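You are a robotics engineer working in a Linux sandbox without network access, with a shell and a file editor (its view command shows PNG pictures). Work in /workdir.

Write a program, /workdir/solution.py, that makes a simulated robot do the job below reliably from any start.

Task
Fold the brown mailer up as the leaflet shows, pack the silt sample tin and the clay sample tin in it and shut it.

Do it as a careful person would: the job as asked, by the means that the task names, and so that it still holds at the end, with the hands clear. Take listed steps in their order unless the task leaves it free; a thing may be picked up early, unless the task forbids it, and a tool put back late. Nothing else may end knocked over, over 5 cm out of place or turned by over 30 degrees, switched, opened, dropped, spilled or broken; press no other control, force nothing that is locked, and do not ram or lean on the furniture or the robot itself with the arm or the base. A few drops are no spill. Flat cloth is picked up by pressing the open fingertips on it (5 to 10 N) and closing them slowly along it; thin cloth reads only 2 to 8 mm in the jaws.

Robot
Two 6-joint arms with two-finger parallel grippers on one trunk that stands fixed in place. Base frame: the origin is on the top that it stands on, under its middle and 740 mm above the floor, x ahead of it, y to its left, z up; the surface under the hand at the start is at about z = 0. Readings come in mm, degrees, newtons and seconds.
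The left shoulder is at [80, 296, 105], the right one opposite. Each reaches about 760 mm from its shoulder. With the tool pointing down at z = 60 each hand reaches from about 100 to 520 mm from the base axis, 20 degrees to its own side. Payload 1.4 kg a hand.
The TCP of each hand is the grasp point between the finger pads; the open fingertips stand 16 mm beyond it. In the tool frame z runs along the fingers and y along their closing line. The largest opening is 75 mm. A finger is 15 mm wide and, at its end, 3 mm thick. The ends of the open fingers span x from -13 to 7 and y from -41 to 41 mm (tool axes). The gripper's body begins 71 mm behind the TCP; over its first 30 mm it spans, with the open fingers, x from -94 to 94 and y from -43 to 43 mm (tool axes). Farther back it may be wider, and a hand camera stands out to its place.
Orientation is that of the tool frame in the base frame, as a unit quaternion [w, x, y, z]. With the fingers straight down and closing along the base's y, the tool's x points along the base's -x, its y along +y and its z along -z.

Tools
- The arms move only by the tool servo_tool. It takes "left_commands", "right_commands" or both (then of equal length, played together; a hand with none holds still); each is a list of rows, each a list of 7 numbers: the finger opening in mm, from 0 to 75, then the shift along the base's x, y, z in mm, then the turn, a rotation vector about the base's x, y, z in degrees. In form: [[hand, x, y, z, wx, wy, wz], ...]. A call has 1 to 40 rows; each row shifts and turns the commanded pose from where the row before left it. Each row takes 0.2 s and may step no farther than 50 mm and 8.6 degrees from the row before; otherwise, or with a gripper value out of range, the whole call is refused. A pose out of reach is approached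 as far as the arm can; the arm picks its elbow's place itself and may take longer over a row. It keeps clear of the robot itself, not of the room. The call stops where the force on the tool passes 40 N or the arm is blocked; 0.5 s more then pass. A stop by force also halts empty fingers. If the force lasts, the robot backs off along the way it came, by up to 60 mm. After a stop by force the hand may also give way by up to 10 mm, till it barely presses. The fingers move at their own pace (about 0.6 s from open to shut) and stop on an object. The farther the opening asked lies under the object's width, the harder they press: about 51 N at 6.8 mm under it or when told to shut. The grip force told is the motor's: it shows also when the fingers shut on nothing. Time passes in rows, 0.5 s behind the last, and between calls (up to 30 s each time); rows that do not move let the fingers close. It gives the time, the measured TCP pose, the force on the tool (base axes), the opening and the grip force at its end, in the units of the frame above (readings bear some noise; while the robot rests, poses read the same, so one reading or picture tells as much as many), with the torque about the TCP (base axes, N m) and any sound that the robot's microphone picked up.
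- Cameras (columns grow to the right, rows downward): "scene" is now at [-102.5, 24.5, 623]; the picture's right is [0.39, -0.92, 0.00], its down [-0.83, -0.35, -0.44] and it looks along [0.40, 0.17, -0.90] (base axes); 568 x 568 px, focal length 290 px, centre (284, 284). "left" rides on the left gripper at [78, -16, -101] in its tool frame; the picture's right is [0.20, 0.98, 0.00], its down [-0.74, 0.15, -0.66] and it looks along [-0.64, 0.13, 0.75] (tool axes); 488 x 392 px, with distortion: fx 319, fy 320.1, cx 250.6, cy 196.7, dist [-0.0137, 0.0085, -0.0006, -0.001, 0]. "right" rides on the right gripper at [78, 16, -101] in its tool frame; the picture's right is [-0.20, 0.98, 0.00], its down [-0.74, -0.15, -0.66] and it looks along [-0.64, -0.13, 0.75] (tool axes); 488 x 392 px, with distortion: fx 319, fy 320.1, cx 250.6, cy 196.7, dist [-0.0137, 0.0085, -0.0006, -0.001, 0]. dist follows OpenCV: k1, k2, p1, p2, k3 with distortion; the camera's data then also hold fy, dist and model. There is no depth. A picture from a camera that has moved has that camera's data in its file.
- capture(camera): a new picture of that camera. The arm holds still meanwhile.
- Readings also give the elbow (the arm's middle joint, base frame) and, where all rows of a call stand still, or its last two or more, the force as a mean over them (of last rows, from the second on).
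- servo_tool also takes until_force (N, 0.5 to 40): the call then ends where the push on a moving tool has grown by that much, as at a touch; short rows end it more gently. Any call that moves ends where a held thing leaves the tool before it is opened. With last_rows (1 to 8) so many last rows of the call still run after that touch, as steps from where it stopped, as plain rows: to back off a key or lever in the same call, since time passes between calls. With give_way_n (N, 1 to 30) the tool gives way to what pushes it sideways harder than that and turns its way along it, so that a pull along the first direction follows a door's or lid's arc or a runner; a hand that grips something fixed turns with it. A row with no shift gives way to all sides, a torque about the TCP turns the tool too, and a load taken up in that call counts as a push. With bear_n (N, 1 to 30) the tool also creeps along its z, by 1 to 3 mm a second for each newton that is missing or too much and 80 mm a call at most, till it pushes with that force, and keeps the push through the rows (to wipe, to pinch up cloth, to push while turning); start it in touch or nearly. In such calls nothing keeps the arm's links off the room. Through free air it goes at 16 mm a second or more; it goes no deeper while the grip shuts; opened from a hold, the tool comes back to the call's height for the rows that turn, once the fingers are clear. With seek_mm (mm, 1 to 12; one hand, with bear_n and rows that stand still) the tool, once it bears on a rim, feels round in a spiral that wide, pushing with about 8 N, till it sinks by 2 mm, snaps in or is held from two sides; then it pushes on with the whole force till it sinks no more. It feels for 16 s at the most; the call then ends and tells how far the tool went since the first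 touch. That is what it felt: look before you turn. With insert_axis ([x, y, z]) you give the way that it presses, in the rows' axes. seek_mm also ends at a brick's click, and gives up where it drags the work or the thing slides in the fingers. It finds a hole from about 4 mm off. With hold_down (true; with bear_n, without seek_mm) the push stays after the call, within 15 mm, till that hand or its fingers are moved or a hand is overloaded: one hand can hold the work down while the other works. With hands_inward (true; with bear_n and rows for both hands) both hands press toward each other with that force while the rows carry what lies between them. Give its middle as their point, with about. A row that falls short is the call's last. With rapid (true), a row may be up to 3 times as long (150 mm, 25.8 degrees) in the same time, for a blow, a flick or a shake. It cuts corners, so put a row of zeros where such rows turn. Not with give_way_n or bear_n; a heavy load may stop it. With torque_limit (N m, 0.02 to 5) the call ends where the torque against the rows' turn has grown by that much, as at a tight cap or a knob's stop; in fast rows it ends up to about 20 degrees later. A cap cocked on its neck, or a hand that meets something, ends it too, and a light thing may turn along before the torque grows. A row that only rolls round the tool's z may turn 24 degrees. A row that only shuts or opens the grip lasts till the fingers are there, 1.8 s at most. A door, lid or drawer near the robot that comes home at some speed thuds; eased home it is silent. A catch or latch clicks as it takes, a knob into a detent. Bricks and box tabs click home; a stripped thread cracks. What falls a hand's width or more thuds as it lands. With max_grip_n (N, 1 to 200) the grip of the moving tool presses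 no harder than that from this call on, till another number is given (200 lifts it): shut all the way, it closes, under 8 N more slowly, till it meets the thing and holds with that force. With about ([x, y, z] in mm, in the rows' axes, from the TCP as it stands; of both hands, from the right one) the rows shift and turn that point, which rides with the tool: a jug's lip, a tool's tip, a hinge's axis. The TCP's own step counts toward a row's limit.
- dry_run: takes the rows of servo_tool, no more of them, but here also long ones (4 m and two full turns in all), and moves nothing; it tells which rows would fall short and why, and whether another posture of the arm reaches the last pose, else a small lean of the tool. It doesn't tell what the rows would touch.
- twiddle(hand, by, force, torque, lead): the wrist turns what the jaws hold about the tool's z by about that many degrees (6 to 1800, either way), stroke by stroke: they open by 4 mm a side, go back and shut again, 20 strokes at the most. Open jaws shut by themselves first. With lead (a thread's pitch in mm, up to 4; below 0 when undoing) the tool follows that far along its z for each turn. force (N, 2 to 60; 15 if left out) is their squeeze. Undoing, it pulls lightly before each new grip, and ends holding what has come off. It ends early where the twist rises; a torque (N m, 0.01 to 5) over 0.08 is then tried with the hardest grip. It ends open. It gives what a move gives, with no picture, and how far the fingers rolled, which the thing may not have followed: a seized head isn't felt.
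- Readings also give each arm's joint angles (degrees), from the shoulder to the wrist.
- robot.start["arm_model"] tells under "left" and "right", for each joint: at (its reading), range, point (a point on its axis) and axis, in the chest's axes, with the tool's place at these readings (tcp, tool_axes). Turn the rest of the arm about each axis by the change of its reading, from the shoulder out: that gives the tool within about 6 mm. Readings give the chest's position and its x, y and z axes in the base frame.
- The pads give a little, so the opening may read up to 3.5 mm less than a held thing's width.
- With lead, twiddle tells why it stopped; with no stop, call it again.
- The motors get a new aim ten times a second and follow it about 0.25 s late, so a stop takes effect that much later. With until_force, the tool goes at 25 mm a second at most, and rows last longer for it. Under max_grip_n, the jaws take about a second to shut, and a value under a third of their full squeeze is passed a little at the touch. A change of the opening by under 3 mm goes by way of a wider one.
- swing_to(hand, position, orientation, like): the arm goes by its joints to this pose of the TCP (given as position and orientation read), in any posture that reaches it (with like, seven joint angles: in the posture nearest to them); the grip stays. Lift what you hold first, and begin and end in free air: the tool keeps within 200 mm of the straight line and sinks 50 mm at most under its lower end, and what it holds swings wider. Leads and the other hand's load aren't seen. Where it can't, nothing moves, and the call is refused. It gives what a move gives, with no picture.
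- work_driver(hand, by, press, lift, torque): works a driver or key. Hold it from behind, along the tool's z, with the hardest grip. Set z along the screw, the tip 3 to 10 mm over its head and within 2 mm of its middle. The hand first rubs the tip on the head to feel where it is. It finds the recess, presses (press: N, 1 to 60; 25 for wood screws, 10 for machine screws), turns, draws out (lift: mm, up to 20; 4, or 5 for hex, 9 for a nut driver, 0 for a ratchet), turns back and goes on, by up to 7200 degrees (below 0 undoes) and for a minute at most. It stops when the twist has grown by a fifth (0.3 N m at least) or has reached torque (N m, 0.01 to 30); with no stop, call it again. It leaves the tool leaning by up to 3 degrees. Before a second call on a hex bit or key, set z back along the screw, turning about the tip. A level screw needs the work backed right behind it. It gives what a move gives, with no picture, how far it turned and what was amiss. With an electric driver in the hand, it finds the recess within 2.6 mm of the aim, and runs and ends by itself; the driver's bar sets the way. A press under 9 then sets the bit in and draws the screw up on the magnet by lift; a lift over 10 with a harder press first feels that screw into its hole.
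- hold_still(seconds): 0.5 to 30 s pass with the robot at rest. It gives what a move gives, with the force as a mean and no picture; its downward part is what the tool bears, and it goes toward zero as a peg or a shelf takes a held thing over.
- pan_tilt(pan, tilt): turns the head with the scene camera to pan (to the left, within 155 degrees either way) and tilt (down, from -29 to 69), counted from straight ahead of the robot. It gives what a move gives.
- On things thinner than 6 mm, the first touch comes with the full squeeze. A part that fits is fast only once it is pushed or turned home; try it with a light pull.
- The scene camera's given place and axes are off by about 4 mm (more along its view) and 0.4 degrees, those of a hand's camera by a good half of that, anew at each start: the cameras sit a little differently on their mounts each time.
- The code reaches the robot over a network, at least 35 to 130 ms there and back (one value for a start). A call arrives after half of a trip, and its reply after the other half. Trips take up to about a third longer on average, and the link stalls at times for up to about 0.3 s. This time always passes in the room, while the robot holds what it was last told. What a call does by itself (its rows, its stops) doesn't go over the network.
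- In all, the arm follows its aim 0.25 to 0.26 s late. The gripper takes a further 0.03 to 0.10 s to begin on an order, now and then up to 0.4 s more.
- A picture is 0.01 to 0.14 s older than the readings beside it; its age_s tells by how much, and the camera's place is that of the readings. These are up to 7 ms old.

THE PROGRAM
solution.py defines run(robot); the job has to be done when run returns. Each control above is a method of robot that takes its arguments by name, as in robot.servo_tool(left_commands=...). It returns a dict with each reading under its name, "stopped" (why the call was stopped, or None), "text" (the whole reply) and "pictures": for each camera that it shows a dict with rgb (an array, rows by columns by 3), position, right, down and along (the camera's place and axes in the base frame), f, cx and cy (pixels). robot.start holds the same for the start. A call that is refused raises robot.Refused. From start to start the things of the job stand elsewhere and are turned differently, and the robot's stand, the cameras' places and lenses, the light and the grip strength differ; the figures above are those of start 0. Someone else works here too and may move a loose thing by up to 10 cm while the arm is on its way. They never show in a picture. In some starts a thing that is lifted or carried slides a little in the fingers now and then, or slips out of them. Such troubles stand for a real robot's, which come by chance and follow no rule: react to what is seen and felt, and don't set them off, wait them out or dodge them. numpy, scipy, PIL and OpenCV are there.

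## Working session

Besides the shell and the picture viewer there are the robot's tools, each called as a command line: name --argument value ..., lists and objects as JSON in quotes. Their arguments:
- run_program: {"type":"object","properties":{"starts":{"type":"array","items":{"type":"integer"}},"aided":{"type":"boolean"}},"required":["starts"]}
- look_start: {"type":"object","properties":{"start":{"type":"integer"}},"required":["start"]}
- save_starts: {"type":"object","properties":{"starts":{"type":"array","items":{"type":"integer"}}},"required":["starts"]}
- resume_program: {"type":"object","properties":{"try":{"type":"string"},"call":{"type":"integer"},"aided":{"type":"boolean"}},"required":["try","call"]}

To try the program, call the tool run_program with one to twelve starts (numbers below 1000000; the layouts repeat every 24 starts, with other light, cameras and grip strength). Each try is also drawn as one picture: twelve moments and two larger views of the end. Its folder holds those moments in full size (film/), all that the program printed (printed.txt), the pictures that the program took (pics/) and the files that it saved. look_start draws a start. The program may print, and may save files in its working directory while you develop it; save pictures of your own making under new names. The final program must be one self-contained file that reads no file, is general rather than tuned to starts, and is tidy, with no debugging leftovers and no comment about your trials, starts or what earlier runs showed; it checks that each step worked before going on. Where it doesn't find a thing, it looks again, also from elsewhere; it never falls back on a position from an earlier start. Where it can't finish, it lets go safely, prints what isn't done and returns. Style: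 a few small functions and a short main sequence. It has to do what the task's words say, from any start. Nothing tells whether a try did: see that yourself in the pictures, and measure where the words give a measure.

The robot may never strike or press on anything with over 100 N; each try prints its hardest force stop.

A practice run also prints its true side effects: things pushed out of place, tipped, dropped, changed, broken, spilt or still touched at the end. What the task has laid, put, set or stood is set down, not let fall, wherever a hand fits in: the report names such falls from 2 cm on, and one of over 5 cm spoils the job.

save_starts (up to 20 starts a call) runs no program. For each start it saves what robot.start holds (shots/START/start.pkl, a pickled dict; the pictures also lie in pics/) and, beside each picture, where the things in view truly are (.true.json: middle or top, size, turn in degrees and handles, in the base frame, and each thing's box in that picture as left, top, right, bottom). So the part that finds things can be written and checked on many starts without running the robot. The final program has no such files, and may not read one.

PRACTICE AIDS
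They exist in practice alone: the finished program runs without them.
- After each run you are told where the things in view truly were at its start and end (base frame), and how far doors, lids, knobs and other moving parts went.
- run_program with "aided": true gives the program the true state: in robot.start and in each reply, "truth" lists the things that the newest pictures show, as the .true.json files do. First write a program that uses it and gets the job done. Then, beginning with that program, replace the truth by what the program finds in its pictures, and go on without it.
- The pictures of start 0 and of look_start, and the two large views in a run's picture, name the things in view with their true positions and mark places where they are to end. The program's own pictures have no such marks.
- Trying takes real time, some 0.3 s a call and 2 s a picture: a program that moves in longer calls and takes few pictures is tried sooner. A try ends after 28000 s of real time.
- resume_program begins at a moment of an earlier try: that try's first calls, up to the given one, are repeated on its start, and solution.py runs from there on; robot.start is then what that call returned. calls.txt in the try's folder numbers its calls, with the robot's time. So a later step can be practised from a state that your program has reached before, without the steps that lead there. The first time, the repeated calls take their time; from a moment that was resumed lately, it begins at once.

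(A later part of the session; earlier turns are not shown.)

```bash
cd /workdir; cat src/c_vision.py; cat dev/tail.py dev/build.py
```

```text
# ---------------------------------------------------------------- pictures

class Picture:
    """A white-balanced, undistorted picture, its camera's frame and which of its pixels show more than the robot."""

    def __init__(self, data):
        self.K = np.array([(data['f'], 0, data['cx']), (0, data.get('fy', data['f']), data['cy']), (0, 0, 1)])
        self.camera = Frame(vec(*data['position']), np.column_stack([data[k] for k in ('right', 'down', 'along')]))
        rgb = data['rgb'].astype(np.float32)
        if 'dist' in data:
            rgb = cv2.undistort(rgb, self.K, np.array(data['dist']))
        smooth = cv2.blur(rgb, (5, 5)).reshape(-1, 3)
        pale = smooth[smooth.max(1) < 252]
        pale = pale[pale[:, 2] >= np.percentile(pale[:, 2], 90)]
        self.rgb = rgb = cv2.GaussianBlur(rgb, (0, 0), .7) / np.median(pale, 0)
        self.warmth = rgb[..., 0] - rgb[..., 2]
        self.brown = np.clip((self.warmth / (rgb.sum(2) + .15) - .075) * 25, -1, 1)
        self.clear = cv2.erode((rgb.sum(2) > 0).astype(np.float32), np.ones((5, 5)), borderValue=0)

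    def project(self, points, camera=None):
        local = (camera or self.camera).into(points) @ self.K.T
        return local[..., :2] / np.maximum(local[..., 2:], 1)

    def rays(self, pixels):
        rays = np.insert(pixels, 2, 1, axis=-1) @ (self.camera.R @ np.linalg.inv(self.K)).T
        return rays / norm(rays)[..., None]

    def on_plane(self, pixels, z):
        rays = self.rays(pixels)
        return self.camera.p + rays * (z - self.camera.p[2]) / np.minimum(rays[..., 2:], -1e-3)

    @staticmethod
    def sample(layer, pixels):
        return map_coordinates(layer, [pixels[..., 1], pixels[..., 0]], order=1)

    def hide(self, balls, leaflet=None, step=4):
        """Marks what lies behind these balls or on the leaflet as not seen."""
        height, width = self.clear.shape
        rays = self.rays(np.dstack(np.meshgrid(np.arange(1.5, width, step), np.arange(1.5, height, step))))
        offsets = balls[:, :3] - self.camera.p
        apart = norm(offsets) > balls[:, 3] + 15
        hidden = (rays @ offsets[apart].T > np.sqrt(norm(offsets[apart]) ** 2 - balls[apart, 3] ** 2)).any(2)
        if leaflet:
            sheet = leaflet @ SHEET
            eye, towards = sheet.into(self.camera.p), rays @ sheet.R
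            depth = -eye[2] / np.where(np.abs(towards[..., 2]) < 1e-6, 1e-6, towards[..., 2])
            spot = eye + towards * depth[..., None]
            hidden |= (depth > 0) & (np.abs(spot[..., 0]) < 205) & (np.abs(spot[..., 1] - 150) < 148)
        self.clear *= cv2.resize((~hidden).astype(np.float32), (width, height), interpolation=cv2.INTER_NEAREST)


def silhouette(shape, faces):
    """Fills panels given as the pixels of their two faces."""
    mask = np.zeros(shape, np.uint8)
    for corners in faces:
        cv2.fillConvexPoly(mask, cv2.convexHull(np.round(corners.reshape(-1, 2) * 8).astype(np.int32)), 1, shift=3)
    return mask.astype(np.float32)


def agreement(picture, mailer):
    """How many more pixels within the mailer's silhouette are brown than not, and how many are seen."""
    seen = silhouette(picture.clear.shape, [picture.project(s) for s in mailer.solids()]) * picture.clear
    return (seen * picture.brown).sum(), seen.sum()


def search_pose(picture, mailer, reach, turns, cell=3):
    """The mailer shifted by up to reach and turned by one of the turns so that it covers the brown best."""
    size, pad = 300 // cell, reach // cell
    steps = np.arange(-size - pad, size + pad + 1) * cell
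    ground = mailer.frame.p * [1, 1, 0] + np.dstack([*np.meshgrid(steps, steps), np.full((len(steps),) * 2, CARD)])
    evidence = picture.sample(picture.brown * picture.clear, picture.project(ground))
    best = None
    for turn in turns:
        shadows = [picture.on_plane(picture.project(s), CARD) - mailer.frame.p
                   for s in mailer.but({'yaw': mailer['yaw'] + turn}).solids()]
        inside = silhouette((2 * size + 1,) * 2, [s[..., :2] / cell + size for s in shadows])
        template = 1.7 * inside - .7 * cv2.dilate(inside, np.ones((15, 15)))
        _, score, _, (i, j) = cv2.minMaxLoc(cv2.matchTemplate(evidence, template, cv2.TM_CCORR))
        if best is None or score > best[0]:
            best = score, {'x': mailer['x'] + (i - pad) * cell, 'y': mailer['y'] + (j - pad) * cell,
                           'yaw': wrap(mailer['yaw'] + turn)}
    return mailer.but(best[1])


def search_angle(picture, mailer, name, angles):
    """The mailer with this panel at the angle that agrees best; a tie goes to the angle that was expected."""
    tried = [mailer.but({name: angle}) for angle in (mailer[name], *angles)]
    return max(tried, key=lambda m: agreement(picture, m)[0] - .3 * abs(m[name] - mailer[name]))


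@dataclass
class Edges:
    """Points of the blank's outline, and the places and directions in which a picture shows them."""
    points: np.ndarray
    panels: np.ndarray
    pixels: np.ndarray
    normals: np.ndarray
    expected: int

    def misses(self, picture, mailer, camera=None):
        return ((picture.project(mailer.place(self.points, self.panels), camera) - self.pixels) * self.normals).sum(1)


def outline_samples(picture, mailer):
    """The edge points on the silhouette: their numbers, places in the blank, pixels and outward normals."""
    under, over, ahead = (mailer.place(EDGE_POINT + d, EDGE_PANEL) for d in (0, Z * CARD, EDGE_ALONG))
    raised = under[:, 2] > 10
    under, over, ahead = map(picture.project, (under, over, ahead))
    normals = (ahead - under) @ [(0, 1), (-1, 0)] / (norm(ahead - under)[:, None] + 1e-9)
    mask = silhouette(picture.clear.shape, [picture.project(s) for s in mailer.solids()])
    middle, beside = (under + over) / 2, normals * (2.5 + norm(over - under)[:, None] / 2)
    sides = picture.sample(mask, middle - beside) - picture.sample(mask, middle + beside)
    normals *= np.sign(sides)[:, None]
    # Near the table a cut edge lies in shade, so there the brown ends with the face that is turned to the camera.
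    facing = np.array([frame.into(picture.camera.p)[2] > 0 for frame in mailer.panels.values()])[EDGE_PANEL]
    top = np.where(raised, ((over - under) * normals).sum(1) > 0, facing)[:, None]
    outer = np.abs(sides) > .7
    return EDGE_PANEL[outer], (EDGE_POINT + top * Z * CARD)[outer], np.where(top, over, under)[outer], normals[outer]


def match_edges(picture, mailer, width):
    """Looks across the silhouette's outline, by width pixels each way, for the step from brown to not brown."""
    panels, points, pixels, normals = outline_samples(picture, mailer)
    steps = np.arange(-width - 1, width + 1.1, .5)
    across = pixels[:, None] + normals[:, None] * steps[:, None]
    in_view = picture.sample(picture.clear, across).min(1) > .5
    warmth = picture.sample(picture.warmth, across)
    drop = warmth[:, :-4] - warmth[:, 4:]
    row, k = np.arange(len(drop)), drop[:, 1:-1].argmax(1) + 1
    before, peak, after = drop[row, k - 1], drop[row, k], drop[row, k + 1]
    offset = steps[k + 2] + .5 * np.clip(.5 * (before - after) / np.minimum(before - 2 * peak + after, -1e-6), -1, 1)
    pixels = pixels + normals * offset[:, None]
    beyond = 2 + CARD * picture.K[0, 0] / norm(mailer.frame.p - picture.camera.p)
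    found = in_view & (peak > .03) & (picture.sample(picture.brown, pixels + normals * beyond) < 0)
    found &= picture.sample(picture.brown, pixels - normals * 2.5) > 0
    return Edges(points[found], panels[found], pixels[found], normals[found], in_view.sum())


def fit_outline(picture, mailer, spreads, widths):
    """Adjusts the named parts of the mailer's state, each trusted to its spread, to the outline in the picture.

    Gives the mailer, its edges and the share of the outline in view that was found where it should be."""
    def varied(x):
        return mailer.but({name: mailer[name] + spread * k for (name, spread), k in zip(spreads.items(), x)})
    x = np.zeros(len(spreads))
    for width in widths:
        edges = match_edges(picture, varied(x), width)
        x = least_squares(lambda x: np.r_[edges.misses(picture, varied(x)), x], x, loss='soft_l1' if width > 4 else
                          'cauchy', f_scale=max(.6, width / 6), max_nfev=12).x
    fitted = varied(x)
    return fitted, edges, (np.abs(edges.misses(picture, fitted)) < 1.5).sum() / max(edges.expected, 30)


def find_leaflet(picture):
    """The leaflet's frame, from its three by three drawings with white between them; None if it is not seen."""
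    def spots(columns, rows):
        return SHEET.out(np.array([(a, b, 0.) for a in columns for b in rows]))
    drawn, blank = spots((-150, -110, -20, 20, 110, 150), (58, 138, 218)), spots((-66, 66), (58, 138, 218))
    blank = np.r_[blank, spots((-130, 0, 130), (8, 270)), spots((-165, -35, 95), (168,)), spots((-200, 200), (58, 138))]
    points, weights = np.r_[drawn, blank], np.r_[[1] * len(drawn), [-1] * len(blank)]
    ink = np.clip(picture.warmth / (picture.rgb.sum(2) + .15) / .04 - 1, -1, 1)
    evidence = cv2.GaussianBlur(ink * picture.clear, (0, 0), 1.5)

    def best(middle, shifts, turns):
        feet = middle + np.array([(a, b, 0) for a in shifts for b in shifts])
        found = []
        for turn in turns:
            R = rot(Z, turn)
            scores = picture.sample(evidence, picture.project(feet[:, None] + points @ R.T)) @ weights
            scores[(feet - picture.camera.p) @ R[:, 1] < 0] = 0
            found.append((scores.max(), turn, feet[scores.argmax()]))
        return max(found, key=lambda f: f[0])
    _, turn, foot = best(vec(100, 0, 0), np.arange(-540, 541, 15), range(0, 360, 6))
    score, turn, foot = best(foot, np.arange(-18, 19, 3), turn + np.arange(-6, 7))
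    return Frame(foot, rot(Z, turn)) if score > 15 else None


def find_tin(picture, colour):
    """The foot of the tin with a red or blue band, and whether its whole width is seen; None if it is not seen."""
    r, g, b = np.moveaxis(picture.rgb, 2, 0)
    tint = (np.minimum(r - 2 * g + b, r - b) if colour == 'red' else b - np.maximum(r, g)) / (r + g + b + .3)
    count, patches = cv2.connectedComponents((tint > .055).astype(np.uint8))
    found = []
    for label in range(1, count):
        rows, columns = np.nonzero(patches == label)
        strong = tint[rows, columns] > .4 * tint[rows, columns].max()
        rows, columns = rows[strong], columns[strong]
        if len(rows) < 8 or tint[rows, columns].max() < .08 or picture.clear[rows, columns].mean() < .3:
            continue
        band = picture.on_plane(np.c_[columns, rows], 9) * [1, 1, 0]
        away = heading(bearing(band.mean(0) - picture.camera.p))
        across = band @ np.cross(Z, away)
        foot = band.mean(0) + away * TIN_RADIUS * .75
        if 20 < np.ptp(across) < 62 and np.ptp(band @ away) < 90 and min(norm(foot - arm_base(h)) for h in SIDE) < 640:
            found.append((tint[rows, columns].max() * np.ptp(across), foot, np.ptp(across) > 36))
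    return max(found, key=lambda f: f[0])[1:] if found else None


# ---------------------------------------------------------------- calibration

@dataclass
class Sighting:
    """The flat blank's edges in one picture, with the camera's and tool's frames as they were read."""
    camera: str
    picture: Picture
    camera_read: Frame
    tool_read: Frame
    edges: Edges
    lie: int


def true_camera(camera, camera_read, tool_read, errors):
    if camera not in SIDE:
        return camera_read @ nudged(errors[camera])
    mount = tool_read.inverse() @ camera_read
    return true_tool(camera, tool_read, errors[camera]) @ mount @ nudged(errors[camera][15:])


def blank_edges(picture, mailer):
    """The flat blank's edges in a picture whose camera may be some centimetres and degrees off; None if unsure."""
    mailer = search_pose(picture, mailer, 48, range(-8, 9, 2))
    free = {'x': 30, 'y': 30, 'z': 20, 'pitch': 6, 'roll': 6, 'yaw': 6}
    fitted, edges, share = fit_outline(picture, mailer, free, (18, 12, 8, 5, 3, 3))
    good = np.abs(edges.misses(picture, fitted)) < 1.5
    if share > .6 and good.sum() > 40:
        return Edges(edges.points[good], edges.panels[good], edges.pixels[good], edges.normals[good], edges.expected)


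def calibrate(sightings, lies):
    """The errors of both arms and of the head's camera that explain the sightings of the blank as it lay."""
    def unpack(x):
        errors = {hand: ARM_ERROR_MEAN + ARM_ERROR_SPREAD * part for hand, part in zip(SIDE, x[:42].reshape(2, -1))}
        errors['scene'] = HEAD_ERROR_SPREAD * x[42:48]
        return errors, [lie.but({k: lie[k] + 10 * d for k, d in zip(('x', 'y', 'yaw'), part)})
                        for lie, part in zip(lies, x[48:].reshape(-1, 3))]

    def view_misses(x):
        errors, blanks = unpack(x)
        return [s.edges.misses(s.picture, blanks[s.lie], true_camera(s.camera, s.camera_read, s.tool_read, errors))
                / np.sqrt(len(s.edges.pixels)) for s in sightings]
    x = np.zeros(48 + 3 * len(lies))
    while True:
        x = least_squares(lambda x: np.concatenate([x / 2.5, *view_misses(x)]), x, ftol=1e-3).x
        rms = [norm(misses) for misses in view_misses(x)]
        if max(rms) < 3:
            return unpack(x)
        del sightings[int(np.argmax(rms))]




# ================================================================ development only
import pickle as _pk, time as _time, traceback as _tb, os as _os, sys as _sys
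np.set_printoptions(precision=1, suppress=True, linewidth=220)
_NAMES = {'front wall': 'front', 'back wall': 'back', 'lid': 'lid', 'tuck flap': 'flap'}
for _h in SIDE:
    _NAMES.update({f'{_h} front ear': f'{_h} front ear', f'{_h} back ear': f'{_h} back ear', f'{_h} lid wing': f'{_h} wing',
                   f'{_h} outer wall': f'{_h} wall', f'{_h} wall top': f'{_h} rim', f'{_h} inner wall': f'{_h} lining'})
_SHORT = {n: (n[0] + ''.join(w[:1] if i < len(n.split()) - 2 else w[:2] for i, w in enumerate(n.split()[1:])) if ' ' in n else n) for n in _NAMES.values()}


class _D:
    n = 0; log = []; truth = {}; job = None; lines = []; states = {}; pics = 0


def _say(*a):
    _D.lines.append(' '.join(str(x) for x in (_D.n, *a)))


def _angles():
    t = _D.truth
    o = [f"{_SHORT[v]}={t[k]['now']:.0f}" for k, v in _NAMES.items() if k in t and abs(t[k]['now']) > 1.5]
    m = t.get('brown mailer')
    return ' '.join(o) + (f" @{m['centre'][0]:.0f},{m['centre'][1]:.0f},{m['yaw']:.0f}" + (f" tilt{m['tilt']}" if m['tilt'] > 1 else '') if m else '')


def _where():
    return '<'.join(f.name for f in _tb.extract_stack()[::-1] if f.name[0] not in '_<' and f.name not in ('call', 'play', 'follow', 'run'))[:70]


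def _note(name, r):
    t = r.get('truth', [])
    for x in t.get('things', []) if isinstance(t, dict) else t:
        _D.truth[x['name'].replace('brown mailer ', '')] = x
    j = _D.job
    _D.log.append(dict(n=_D.n, name=name, where=_where(), known=dict(_D.truth), stopped=r.get('stopped'),
                       cams={c: {a: b for a, b in p.items() if a != 'rgb'} for c, p in r.get('pictures', {}).items()},
                       state={k: v for k, v in j.rig.reading.items() if k[:4] in ('left', 'righ', 'cloc')},
                       sent={h: (f.p, f.R) for h, f in j.rig.sent.items()}, errors=dict(j.rig.errors),
                       mailer=j.mailer and dict(j.mailer.state), leaflet=j.leaflet and (j.leaflet.p, j.leaflet.R), tins=dict(j.tins)))
    odd = [l[:170] for l in r.get('text', '').split('\n') if l and name in ('servo_tool', 'swing_to', 'hold_still') and not l.startswith(('left_', 'right_', 'clock', 'chest', 'head', 'left joints allow', 'right joints allow', 'stops so far'))]
    if odd: _say('   !', _where(), odd)


_call = Rig.call
def _dcall(self, name, **kw):
    r = _call(self, name, **kw); _D.n += 1; _note(name, r); return r
Rig.call = _dcall


def _wrap(owner, name, after):
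    f = getattr(owner, name) if isinstance(owner, type) else owner[name]
    def _g(*a, **k):
        r = f(*a, **k); after(r, *a, **k); return r
    setattr(owner, name, _g) if isinstance(owner, type) else owner.__setitem__(name, _g)


def _loc(h):
    j = _D.job; f = j.mailer.frame
    return f"{h[0]} {f.into(j.rig.here(h).tip)} F{j.rig.force(h) @ f.R} g{j.rig.opening(h)}"


def _looked(share, job, **k):
    m, t = job.mailer, _D.truth.get('brown mailer')
    e = f"err {vec(m['x'] - t['centre'][0], m['y'] - t['centre'][1], wrap(m['yaw'] - t['yaw']))}" if t else f"{vec(m['x'], m['y'], m['yaw'])}"
    _say('  look', f'{share:.2f}', e, f"back {m['back']:.0f}" if m['back'] else '', {n: m[n.replace('_', ' ')] for n in k if n != 'back'} or '', _where()[:40])
_wrap(Job, 'look', _looked)
_wrap(Job, 'stroke', lambda r, job, h, *a: _say(' stroke', _where()[:30], _loc(h), _angles()))
_wrap(Rig, 'land', lambda r, rig, h, w: _say('  land', h[0], r))
_wrap(Rig, 'first_blocked', lambda r, rig, h, rows: r is None or _say('  blocked', h, r, 'goal', posture(h, rows[-1][0].p, rows[-1][0].R), _where()[:50]))
_wrap(Job, 'route', lambda r, job, h, goal, *a: r is not None or _say('  no route', h, job.rig.q(h), 'goal', goal, _where()[:50]))
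_wrap(Rig, 'pin', lambda r, rig, h, w: _say('  pin', _loc(h)))
_wrap(globals(), 'push_blank', lambda r, job, p: _say(' push', r, p, PUSH_PATH[p, 0, :2], f'len {norm(PUSH_PATH[p, -1] - PUSH_PATH[p, 1]):.0f} turn {PUSH_TURN[p, -1]:.0f}', _angles()))
_wrap(globals(), 'find_tin', lambda r, pic, c: _say('  tin', c, r, _D.truth.get(TINS[c] + ' sample tin', {}).get('centre'), _where()[:30]))
_wrap(globals(), 'pick_up', lambda r, job, c, *a: _say(' pick_up', c, r and (r[0], job.rig.opening(r[0]))))
_wrap(globals(), 'calibrate', lambda r, s, l: _say(' calibrate', len(s), *[(h, r[0][h]) for h in r[0]]))
if _OPT.get('trace'):
    _follow = Rig.follow
    def _dfollow(self, hand, ways, **k):
        if len(ways) < 4 or k: return _follow(self, hand, ways, **k)
        for w in ways:
            _follow(self, hand, [w]); _say('    way', _D.job.mailer.frame.into(w.tip), _loc(hand), _angles())
        return True
    Rig.follow = _dfollow


def _dump(job):
    r = job.rig
    return dict(n=_D.n, truth=dict(_D.truth), errors=r.errors, sent={h: (f.p, f.R) for h, f in r.sent.items()}, gap=dict(r.gap), astray=set(r.astray),
                lenses={h: (p.K, p.clear.shape) for h, p in r.lenses.items()}, mounts={h: (f.p, f.R) for h, f in r.mounts.items()},
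                mailer=job.mailer and dict(job.mailer.state), leaflet=job.leaflet and (job.leaflet.p, job.leaflet.R), table=None if job.table is None else job.table.astype(np.int16),
                tins=dict(job.tins), reading={k: v for k, v in r.reading.items() if k[:4] in ('left', 'righ', 'cloc')},
                sightings=[(s.camera, s.picture.K, (s.camera_read.p, s.camera_read.R), s.tool_read and (s.tool_read.p, s.tool_read.R), vars(s.edges), s.lie) for s in job.sightings],
                lies=[dict(m.state) for m in job.lies], more={k: v for k, v in vars(job).items() if isinstance(v, (int, float, tuple))})


def _lens(K, shape=(392, 488)):
    p = object.__new__(Picture); p.K = K; p.clear = np.ones(shape, np.float32); return p


def _restore(robot, d):
    job = object.__new__(Job); r = job.rig = object.__new__(Rig)
    r.robot, r.reading, r.errors, r.gap, r.astray, r.clicks = robot, d['reading'], d['errors'], d['gap'], d['astray'], 0
    r.sent = {h: Frame(*f) for h, f in d['sent'].items()}; r.mounts = {h: Frame(*f) for h, f in d['mounts'].items()}
    r.lenses = {h: _lens(*v) for h, v in d['lenses'].items()}
    job.mailer = d['mailer'] and Mailer(d['mailer']); job.leaflet = d['leaflet'] and Frame(*d['leaflet']); job.table, job.tins = d['table'], d['tins']
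    job.sightings = [Sighting(c, _lens(K), Frame(*a), b and Frame(*b), Edges(**e), l) for c, K, a, b, e, l in d['sightings']]
    job.lies = [Mailer(m) for m in d['lies']]; job.random = np.random.default_rng(1); vars(job).update(d['more'])
    _D.n, _D.truth = d['n'], d['truth']
    return job


def run(robot):
    first = 0
    if _OPT.get('resume'):
        name, first = _OPT['resume']; job = _restore(robot, _pk.load(open(f'/workdir/runs/{name}/states.pkl', 'rb'))[first])
    else:
        job = Job(robot)
    _D.job = job; _note('start', robot.start); steps = _OPT.get('steps', lambda s: s)(list(STEPS))
    try:
        for number, (name, step, *arguments) in list(enumerate(steps))[first:_OPT.get('stop')]:
            _D.states[number] = _dump(job); t0 = _time.process_time()
            _say(f'== {number} {name}')
            step(job, *arguments)
            _say(f"== done {number} clock {job.rig.reading['clock']:.0f} cpu {_time.process_time() - t0:.0f}", _angles())
        _D.states[number + 1] = _dump(job); print('ALL OK', job.rig.reading['clock'], _angles())
    except Exception as e:
        where = [f'{f.name}:{f.lineno}' for f in _tb.extract_tb(e.__traceback__)][1:]
        _say('FAILED', repr(e), where); print('FAILED', number, repr(e)[:200], where, _angles())
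        if not _OPT.get('mock'): job.rig.call('capture', camera='scene')
    finally:
        open('trace.txt', 'w').write('\n'.join(_D.lines) + '\n'); _pk.dump(_D.log, open('log.pkl', 'wb')); _pk.dump(_D.states, open('states.pkl', 'wb'))
import glob,sys,types
def source(upto='z'): return ''.join(open(f).read() for f in sorted(glob.glob('/workdir/src/?_*.py')) if f.split('/')[-1][0]<=upto)
def load(upto='z'):
    open('/tmp/prog.py','w').write(source(upto)); sys.path.insert(0,'/tmp'); import prog; return prog
def dev(opt='{}',extra=''):
    head="import os\nfor _v in ('OMP_NUM_THREADS','OPENBLAS_NUM_THREADS'): os.environ[_v]='1'\n"
    return head+source()+'\n'+extra+f'\n_OPT = {opt}\n'+open('/workdir/dev/tail.py').read()
if __name__=='__main__':
    # build.py final | build.py "dict(stop=5)" [extra file]
    a=sys.argv[1] if len(sys.argv)>1 else '{}'
    open('/workdir/solution.py','w').write(source() if a=='final' else dev(a,open(sys.argv[2]).read() if len(sys.argv)>2 else ''))
```

```bash
cd /workdir; cat dev/mock2.py dev/scan.py dev/s1.py dev/ed.py; ls runs | tail -15; nproc
```

```text
"""mock: a perfect robot; look() and calibration do nothing; the first picture is the start's"""
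import sys,os,pickle,json,time; sys.path.insert(0,'/workdir/dev'); os.environ['OMP_NUM_THREADS']=os.environ['OPENBLAS_NUM_THREADS']='1'
import build
def make(st,opt='{}',extra=''):
    G={'__name__':'sol'}; import types; M=types.ModuleType('sol'); sys.modules['sol']=M; G=M.__dict__
    src=build.dev(opt,extra); open('/tmp/sol.py','w').write(src); exec(compile(src,'/tmp/sol.py','exec'),G); G['_OPT']['mock']=1; np=G['np']; S=M
    start=pickle.load(open(f'/workdir/shots/{st}/start.pkl','rb')); T={t['name']:t for t in json.load(open(f'/workdir/shots/{st}/pics/000_scene.true.json'))['things']}
    class Mock:
        class Refused(Exception): pass
        def __init__(s):
            s.start=start; s.t=0; s.g={h:75 for h in S.SIDE}; s.pics=0; s.worst={}
            s.f={h:S.Frame(S.vec(*start[h+'_position']),S.Rotation.from_quat(np.roll(start[h+'_orientation'],-1)).as_matrix()) for h in S.SIDE}
        def reply(s):
            r=dict(text='',stopped=None,clock=s.t)
            for h,f in s.f.items():
                r[h+'_position']=f.p; r[h+'_orientation']=np.roll(S.Rotation.from_matrix(f.R).as_quat(),1); r[h+'_joint angles']=[0]*7
                r[h+'_finger_gap']=s.g[h] if s.g[h]>0 else 45 if any(k in S._where() for k in('pick_up','aside','pack')) or s.tin(h) else 2.3
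            return r
        def tin(s,h): return False
        def servo_tool(s,**kw):
            rows={h:kw[h+'_commands'] for h in S.SIDE if h+'_commands' in kw}; job=S._D.job
            for h,v in rows.items():
                Q=[]
                for r in np.array(v):
                    assert S.norm(r[1:4])<=50 and S.norm(r[4:])<=8.6 and 0<=r[0]<=75,r; f=s.f[h]; s.f[h]=f=S.Frame(f.p+r[1:4],S.from_rotvec(r[4:])@f.R); s.g[h]=r[0]; Q.append(S.posture(h,f.p,f.R))
                Q=np.array(Q); g=job.gaps(h,Q,s.g[h])[1]; w=S._where()
                if 'travel' not in w: g[:,S.IS_FINGER,2:4]=99; g[:,:,2]=99; g[:,S.IS_FINGER,5]=99
                m=np.r_[g.min((0,1)),S.spare(Q).min()]; bad={k:round(x) for k,x,l in zip(('self','other','card','table','leaf','tin','joint'),m,(3,6,3,3,10,3,3)) if x<l}
                if bad: S._say('  MOCK',h,w[:50],bad)
            s.t+=.6+.2*len(v); return s.reply()
        def hold_still(s,seconds): s.t+=seconds; return s.reply()
        def capture(s,camera): return dict(text='',pictures={camera:start['pictures'][camera]})
        def __getattr__(s,n): return lambda **kw:s.reply()
    mock=Mock()
    def look(job,**k): mock.pics+=1; return 1
    S.Job.look=look
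    def survey(job):
        first=job.rig.picture('scene',data=start['pictures']['scene'])[0]; job.leaflet=S.find_leaflet(first)
        t=T['brown mailer']; job.mailer=S.Mailer(dict(x=t['centre'][0],y=t['centre'][1],yaw=t['yaw'])); job.table=S.table_map(first,job.mailer)
        for c,n in S.TINS.items(): job.tins[c]=S.vec(*T[n+' sample tin']['centre'][:2],0)
        job.park(*S.SIDE)
    def learn(job):
        for h in S.SIDE:
            for q in S.spread_views(job,h,7):
                try: job.travel(h,q); mock.pics+=1
                except S.NoWay: S._say('MOCK view skipped')
            job.park(h)
    S.STEPS=tuple((n,{'survey':survey,'learn_errors':learn}.get(f.__name__,f),*a) for n,f,*a in S.STEPS)
    S.find_tin=lambda p,c:(S._D.job.tins[c],True); S.Job.picture=lambda j,c:None
    S.Rig.land=lambda r,h,w:(r.follow(h,[w]),np.zeros(3))[1]; S.Rig.pin=lambda r,h,w:r.follow(h,[w])
    S.Rig.clicks=property(lambda r:S._D.n*2,lambda r,v:None)
    return S,mock
if __name__=='__main__':
    os.makedirs(f'/tmp/w{os.getpid()}',exist_ok=True); os.chdir(f'/tmp/w{os.getpid()}')
    for st in sys.argv[2:]:
        S,mock=make(int(st),sys.argv[1]); t0=time.time(); print('#',st,end=' '); S.run(mock); print('   pics',mock.pics,'cpu',round(time.time()-t0),'pushes',sum(' push ' in l for l in S._D.lines))
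        os.rename('trace.txt',f'/tmp/trace{st}.txt')
import build,itertools; P=build.load(); from prog import *
np.set_printoptions(precision=0,suppress=True,linewidth=200)
def job_at(leafx=395):
    j=object.__new__(Job); r=j.rig=object.__new__(Rig); r.errors={h:np.zeros(21) for h in SIDE}; r.gap={h:0 for h in SIDE}; r.sent={h:tool_frame(h,PARK) for h in SIDE}
    j.tins={}; j.mailer=None; j.leaflet=Frame(vec(leafx,0,0),rot(Z,-90)) if leafx else None; j.random=np.random.default_rng(0); return j
def dense(ways,n=2):
    o=[ways[0]]
    for a,b in zip(ways,ways[1:]): o+=[Way(f.p,f.R,b.gap) for f,_ in between(Frame(a.tip,a.axes),Frame(b.tip,b.axes),0,40)]
    return o
def marg(j,pose,hand,ways,other=None):
    """self, other, table, leaf, joint"""
    j.mailer=Mailer(dict(zip(('x','y','yaw'),pose))); o=OTHER[hand]; j.rig.sent[o]=tool_frame(o,PARK)
    if other is not None: w=other.placed(j.mailer.frame); j.rig.sent[o]=tool_frame(o,j.rig.posture_for(o,w.tip,w.axes))
    W=[w.placed(j.mailer.frame) for w in ways]; q=j.rig.posture_for(hand,np.array([w.tip for w in W]),np.array([w.axes for w in W])); j.mailer=None
    g=j.gaps(hand,q,max(w.gap for w in ways))[1]; g[:,IS_FINGER,3]=99; g=g.min((0,1)); return np.r_[g[[0,1,3,4]],spare(q).min()]
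def box(c,d): return [np.add(c,np.multiply(d,k)) for k in itertools.product((-1,1),repeat=3)]
def worst(j,poses,*a): return np.min([marg(j,p,*a) for p in poses],0)
def pinw(tip,axes): return [Way(vec(*tip),axes),Way(vec(*tip)+Z*45,axes)]
if __name__=='__main__':
    j=job_at()
    pr=prise_ways(vec(77,168,0),0,43,-90,10,.35,50); pr+=[pr[0].moved(Z*45)]; ll=lid_lift_ways(); ll+=[ll[0].moved(Z*45)]
    for c in ((95,0,-90),(105,0,-90),(105,10,-84),(110,0,-90),(110,10,-84)):
        B=box(c,(10,15,5)); p1=pinw((-10,165,3),aim(-150,25,-90)); p2=pinw((-20,-5,3),aim(210,15,-45))
        print(c,'pin1',worst(j,B,'left',p1),'prise',worst(j,B,'right',pr,p1[0]),'pin2',worst(j,B,'left',p2),'lift',worst(j,B,'right',ll,p2[0]))
from scan import *
def cq(h,w,push=True):
    q=posture(h,w.tip-w.axes@TIP,w.axes)
    return q+np.degrees(Rig.tip_jacobian(h,q)@w.push/STIFFNESS) if push else q
def scanpin(name,B,ways,M,push,opts,cur):
    LQ=[]; res=[]; leaf=Frame(vec(395,0,0),rot(Z,-90))
    for p in B:
        f=Mailer(dict(zip(('x','y','yaw'),p))).frame; LQ.append((f,ball_centres('right',np.array([cq('right',w.placed(f),k) for w in ways for k in(0,1)]),0)))
    for o in [cur]+list(opts):
        u,v,az,lean,roll=o; w=Way(vec(u,v,3),aim(az,lean,roll),0,push); m=np.full(5,99.)
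        for f,R in LQ:
            a=w.placed(f); q=np.array([cq('left',a,0),cq('left',a),cq('left',a.moved(Z*45),0)]); c=ball_centres('left',q,0)
            m=np.minimum(m,[(body_gaps(c)-BALL_RADIUS)[:,BALL_LINK>0].min(),min((ball_gaps(R,c[k],BALL_RADIUS)-BALL_RADIUS).min() for k in(0,1)),(np.min([box_distance(M.panels[n].into(f.into(c[0])),PANELS[n][3].min(0),PANELS[n][3].max(0)+Z*3) for n in('back','lid','flap','left wing','left back ear','front','left front ear')if M[n] or M['back']>5 and 'front' not in n]+[c[0,:,0]*0+99],0)-BALL_RADIUS).min()+4,spare(q).min()*1.5,(leaflet_distance(leaf,c)-BALL_RADIUS).min()-8])
            if m.min()<0 and o!=cur: break
        res.append((m.min(),o,m))
    print(name,res[0][1:])
    for r in sorted(res,key=lambda r:-r[0])[:8]: print('  ',r[1:])
B=box((93,0,-90),(10,15,6))
scanpin('wing',B,prise_ways(vec(77,168,0),0,43,-90,10,.35,50)[::2],Mailer({}),(5,2,-22),itertools.product((-10,-30),(165,),(-180,-165,-150,-135,-120),(20,25,32),range(-120,121,30)),(-10,165,-150,25,-90))
scanpin('lift',B,lid_lift_ways()[::2],Mailer({'back':103}),(0,2,-18),itertools.product((-70,-50,-30),(-15,0),(180,195,210,225),(10,20),range(-120,1,15)),(-20,-5,210,15,-45))
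scanpin('front',box((193,5,-90),(10,25,7)),prise_ways(vec(-25,-54,0),-90,54.5,90,17,.15,40)[-1:]+front_ways(11)[5:-3:2],Mailer({'back':50,'front':140}),(0,-5,-24),itertools.product((-40,-50),(15,28),(105,120,135,150,165),(25,32,40),range(-120,121,30)),(-40,15,150,25,30))
def ed(f,*pairs):
    import glob
    p=glob.glob(f'/workdir/src/{f}_*.py')[0] if len(f)==1 else f
    s=open(p).read()
    for a,b in zip(pairs[::2],pairs[1::2]):
        assert s.count(a)==1,(s.count(a),a)
        s=s.replace(a,b)
    open(p,'w').write(s)
071_start18
072_start18
073_start18
074_start0
074_start1
074_start14
074_start18
075_start0
075_start1
075_start14
075_start18
076_start0
076_start1
076_start14
076_start18
2
```

```bash
cd /workdir; for s in 18 0 1 14; do echo "--- $s"; grep -v "way \|  tin" runs/076_start$s/trace.txt | tail -22 | cut -c1-230; done
```

```text
--- 18
163  stroke prise<lift_lid r [107.8 166.9  33.2] F[-9.8  0.7 -2.3] g0.0 rwi=44 @96,17,-94
164  stroke lift_lid r [128.8 167.8  53.9] F[-0.   0.7  4.3] g0.0 rwi=18 @96,17,-94
168   look 1.00 err [ 5.  -1.3 -0. ]   approach<pin_down<lift_lid
170   land l [0.8 0.2 1.5]
171   pin l [-27.6  -2.3   3.4] F[  0.2   1.9 -15.8] g0.0
174   look 1.00 err [ 5.2 -1.4 -0. ]   approach<lift_lid
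178  stroke lift_lid r [145.4 111.5 113.7] F[ 0.2 -0.3  1.6] g0.0 back=49 rwi=21 @96,17,-94
182   look 0.97 err [ 5.2 -1.6 -0.2] back 50  lift_lid
182 == done 5 clock 266 cpu 1 back=49 rwi=21 @96,17,-94
182 == 6 raising the front wall
185   look 0.98 err [ 5.2 -1.5 -0.2] back 50  approach<slide_forward<raise_front
186  stroke slide_forward<raise_front l [  9.5 131.1  43.7] F[-1.6 -0.5  8.1] g56.2 back=44 rwi=21 @212,3,-99
187   look 0.97 err [ 4.8 -1.7 -0.4] back 47  slide_forward<raise_front
190   look 0.98 err [ 4.7 -1.7 -0.4] back 47  approach<pin_down<raise_front
192   land l [ 0.1 -1.4  2.5]
195   pin l [-44.1  25.8   2.2] F[ -0.2  -4.6 -22.7] g0.0
196   blocked right [74.4  4.9 92.3 66.6 94.9  1.9] goal [84.  28.  83.9 68.5 93.   1.1] travel<reach<approach<prise<raise_front
199   look 0.94 err [ 5.  -2.4 -0.6] back 52  approach<prise<raise_front
201   land r [1.1 0.4 0.7]
203  stroke prise<raise_front r [-24.5 -96.4  29.2] F[-1.3 15.4  3.4] g0.0 front=31 back=44 rwi=21 @212,2,-99
204    ! stroke<raise_front ['right hand out of reach, approached as far as the arm can: row 2 (row 2: the arm would meet the other arm; short by 8.0 mm and 1.0 degrees)']
204 FAILED Trouble('an arm fell short') ['raise_front:1599', '_g:1824', 'stroke:946', 'follow:706', 'play:691']
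--- 0
163   look 1.00 err [-8.7  2.5  0.5]   approach<prise<lift_lid
165   land r [-0.   0.5  4.8]
167  stroke prise<lift_lid r [ 75.2 178.7  29.8] F[-0.1 -0.7 -3.7] g0.0 rwi=16 @104,19,-91
168  stroke lift_lid r [131.1 168.1  55.4] F[-0.5 -0.  -0.5] g0.0 rwi=16 @104,19,-91
172   look 1.00 err [-9.   2.3 -0.3]   approach<pin_down<lift_lid
174   land l [-0.3 -1.1  2.2]
176   pin l [-27.9  -2.    3.3] F[ -0.3   1.8 -16.2] g0.0
179   look 1.00 err [-8.9  2.4 -0.4]   approach<lift_lid
184  stroke lift_lid r [146.3 111.1 117.5] F[-2.1 -0.6 -3.5] g0.0 back=46 rwi=25 @103,19,-91
188   look 0.97 err [-8.5  2.1  0.5] back 47  lift_lid
188 == done 5 clock 284 cpu 1 back=46 rwi=25 @103,20,-91
188 == 6 raising the front wall
191   look 1.00 err [-8.5  2.3  0.5] back 49  approach<slide_forward<raise_front
192  stroke slide_forward<raise_front l [ 25.4 138.2  47.2] F[-0.5  0.   1.3] g55.6 back=42 rwi=25 @228,12,-109
193   look 0.97 err [-10.    2.2  -0.2] back 43  slide_forward<raise_front
196   look 0.97 err [-10.1   2.2  -0.1] back 42  approach<pin_down<raise_front
198   land l [-1.1 -0.5  0.8]
201   pin l [-43.6  25.1   0.6] F[ -0.1  -4.4 -22.4] g0.0
202   blocked right [71.   7.8 88.9 69.7 90.9  8.4] goal [80.9 34.9 72.3 69.3 91.1  9.7] travel<reach<approach<prise<raise_front
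203   blocked right [78.5  2.6 98.3 46.  93.2  5.5] goal [80.9 34.9 72.3 69.3 91.1  9.7] travel<reach<approach<prise<raise_front
204   blocked right [67.1  8.9 90.2 77.5 72.5 26.8] goal [80.9 34.9 72.3 69.3 91.1  9.7] travel<reach<approach<prise<raise_front
205   blocked right [68.4  8.3 89.3 76.  92.9 31.8] goal [80.9 34.9 72.3 69.3 91.1  9.7] travel<reach<approach<prise<raise_front
--- 1
157   look 0.99 err [-3.1  0.6  0.3]   push_blank<lay_blank
157  push True 292 [-178.    62.3] len 65 turn 13  @84,7,-98
162   look 1.00 err [-3.   1.5  0.3]   push_blank<lay_blank
164   land r [-1.   1.3  4. ]
167   look 0.99 err [-2.1  2.2 -0.4]   push_blank<lay_blank
167  push True 356 [-133.  169.] len 64 turn -13  @72,-12,-110
170   look 0.98 err [-2.1  2.4 -0.4]   push_blank<lay_blank
172   land r [-0.6 -0.1  4.4]
175   look 1.00 err [-2.8  2.1  0.3]   push_blank<lay_blank
175  push True 125 [133. 169.] len 89 turn 18  @76,20,-93
178   look 1.00 err [-2.5  1.9  0.3]   push_blank<lay_blank
180   land r [-0.6  0.5  4.5]
183   look 1.00 err [-2.2  0.5  0. ]   push_blank<lay_blank
183  push True 411 [ -68.  -121.5] len 45 turn -5  @127,16,-97
186   look 0.98 err [-2.1  2.3  0.2]   push_blank<lay_blank
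188   land r [ 0.  -0.4  3.5]
191   look 0.99 err [-2.1  3.1 -0.3]   push_blank<lay_blank
191  push True 73 [178.   62.3] len 18 turn -4  @120,19,-99
196   look 0.99 err [-2.8  1.5 -0.3]   push_blank<lay_blank
198   land l [ 1.2 -1.2 -2.3]
199    ! push_blank<lay_blank ["left hand out of reach, approached as far as the arm can: row 24 (row 24: the arm would meet the robot's body; short by 4.0 mm and 0.0 degrees)"]
199 FAILED Trouble('an arm fell short') ['lay_blank:1327', '_g:1824', 'push_blank:1307', 'follow:706', 'play:691']
--- 14
150   look 1.00 err [-3.5  1.3 -0.2]   approach<prise<lift_lid
152   land r [0.8 0.2 4. ]
154  stroke prise<lift_lid r [ 76.  180.1  28.4] F[-0.4 -0.4 -1.6] g0.0 rwi=15 @107,11,-86
155  stroke lift_lid r [129.3 167.6  54.3] F[0.4 0.4 2.4] g0.0 rwi=15 @107,11,-86
159   look 1.00 err [-3.5  1.  -0.2]   approach<pin_down<lift_lid
161   land l [ 0.5 -0.8  2.2]
163   pin l [-26.6  -2.1   3.6] F[ -0.2   2.  -16.4] g0.0
166   look 1.00 err [-3.4  1.  -0.3]   approach<lift_lid
171  stroke lift_lid r [143.8 112.5 117.9] F[-0.  -0.1  0.2] g0.0 back=49 rwi=19 @107,11,-86
175   look 0.97 err [-3.1  1.  -0.3] back 51  lift_lid
175 == done 5 clock 266 cpu 1 back=49 rwi=19 @107,11,-86
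175 == 6 raising the front wall
178   look 1.00 err [-3.1  1.1 -0.3] back 52  approach<slide_forward<raise_front
179  stroke slide_forward<raise_front l [ 23.3 128.2  44.4] F[-2.2 -0.5  6.5] g56.3 back=43 rwi=19 @225,22,-112
180   look 0.97 err [-3.6  0.5  0.2] back 44  slide_forward<raise_front
183   look 0.98 err [-3.7  0.7  0.3] back 41  approach<pin_down<raise_front
185   land l [-0.6  0.5  1.6]
188   pin l [-41.2  26.1   1.2] F[  0.3  -4.7 -22.9] g0.0
189   blocked right [71.   9.4 83.9 72.6 86.8  8.4] goal [80.5 36.8 69.1 70.4 88.3 12.7] travel<reach<approach<prise<raise_front
190   blocked right [ 77.7   2.4  94.8  64.1  81.8 -14.1] goal [80.5 36.8 69.1 70.4 88.3 12.7] travel<reach<approach<prise<raise_front
191   blocked right [ 72.9   7.6  86.6  72.6 102.1  -1.7] goal [80.5 36.8 69.1 70.4 88.3 12.7] travel<reach<approach<prise<raise_front
192   blocked right [ 57.9   6.6  99.2  78.5  92.2 -25.8] goal [80.5 36.8 69.1 70.4 88.3 12.7] travel<reach<approach<prise<raise_front
```

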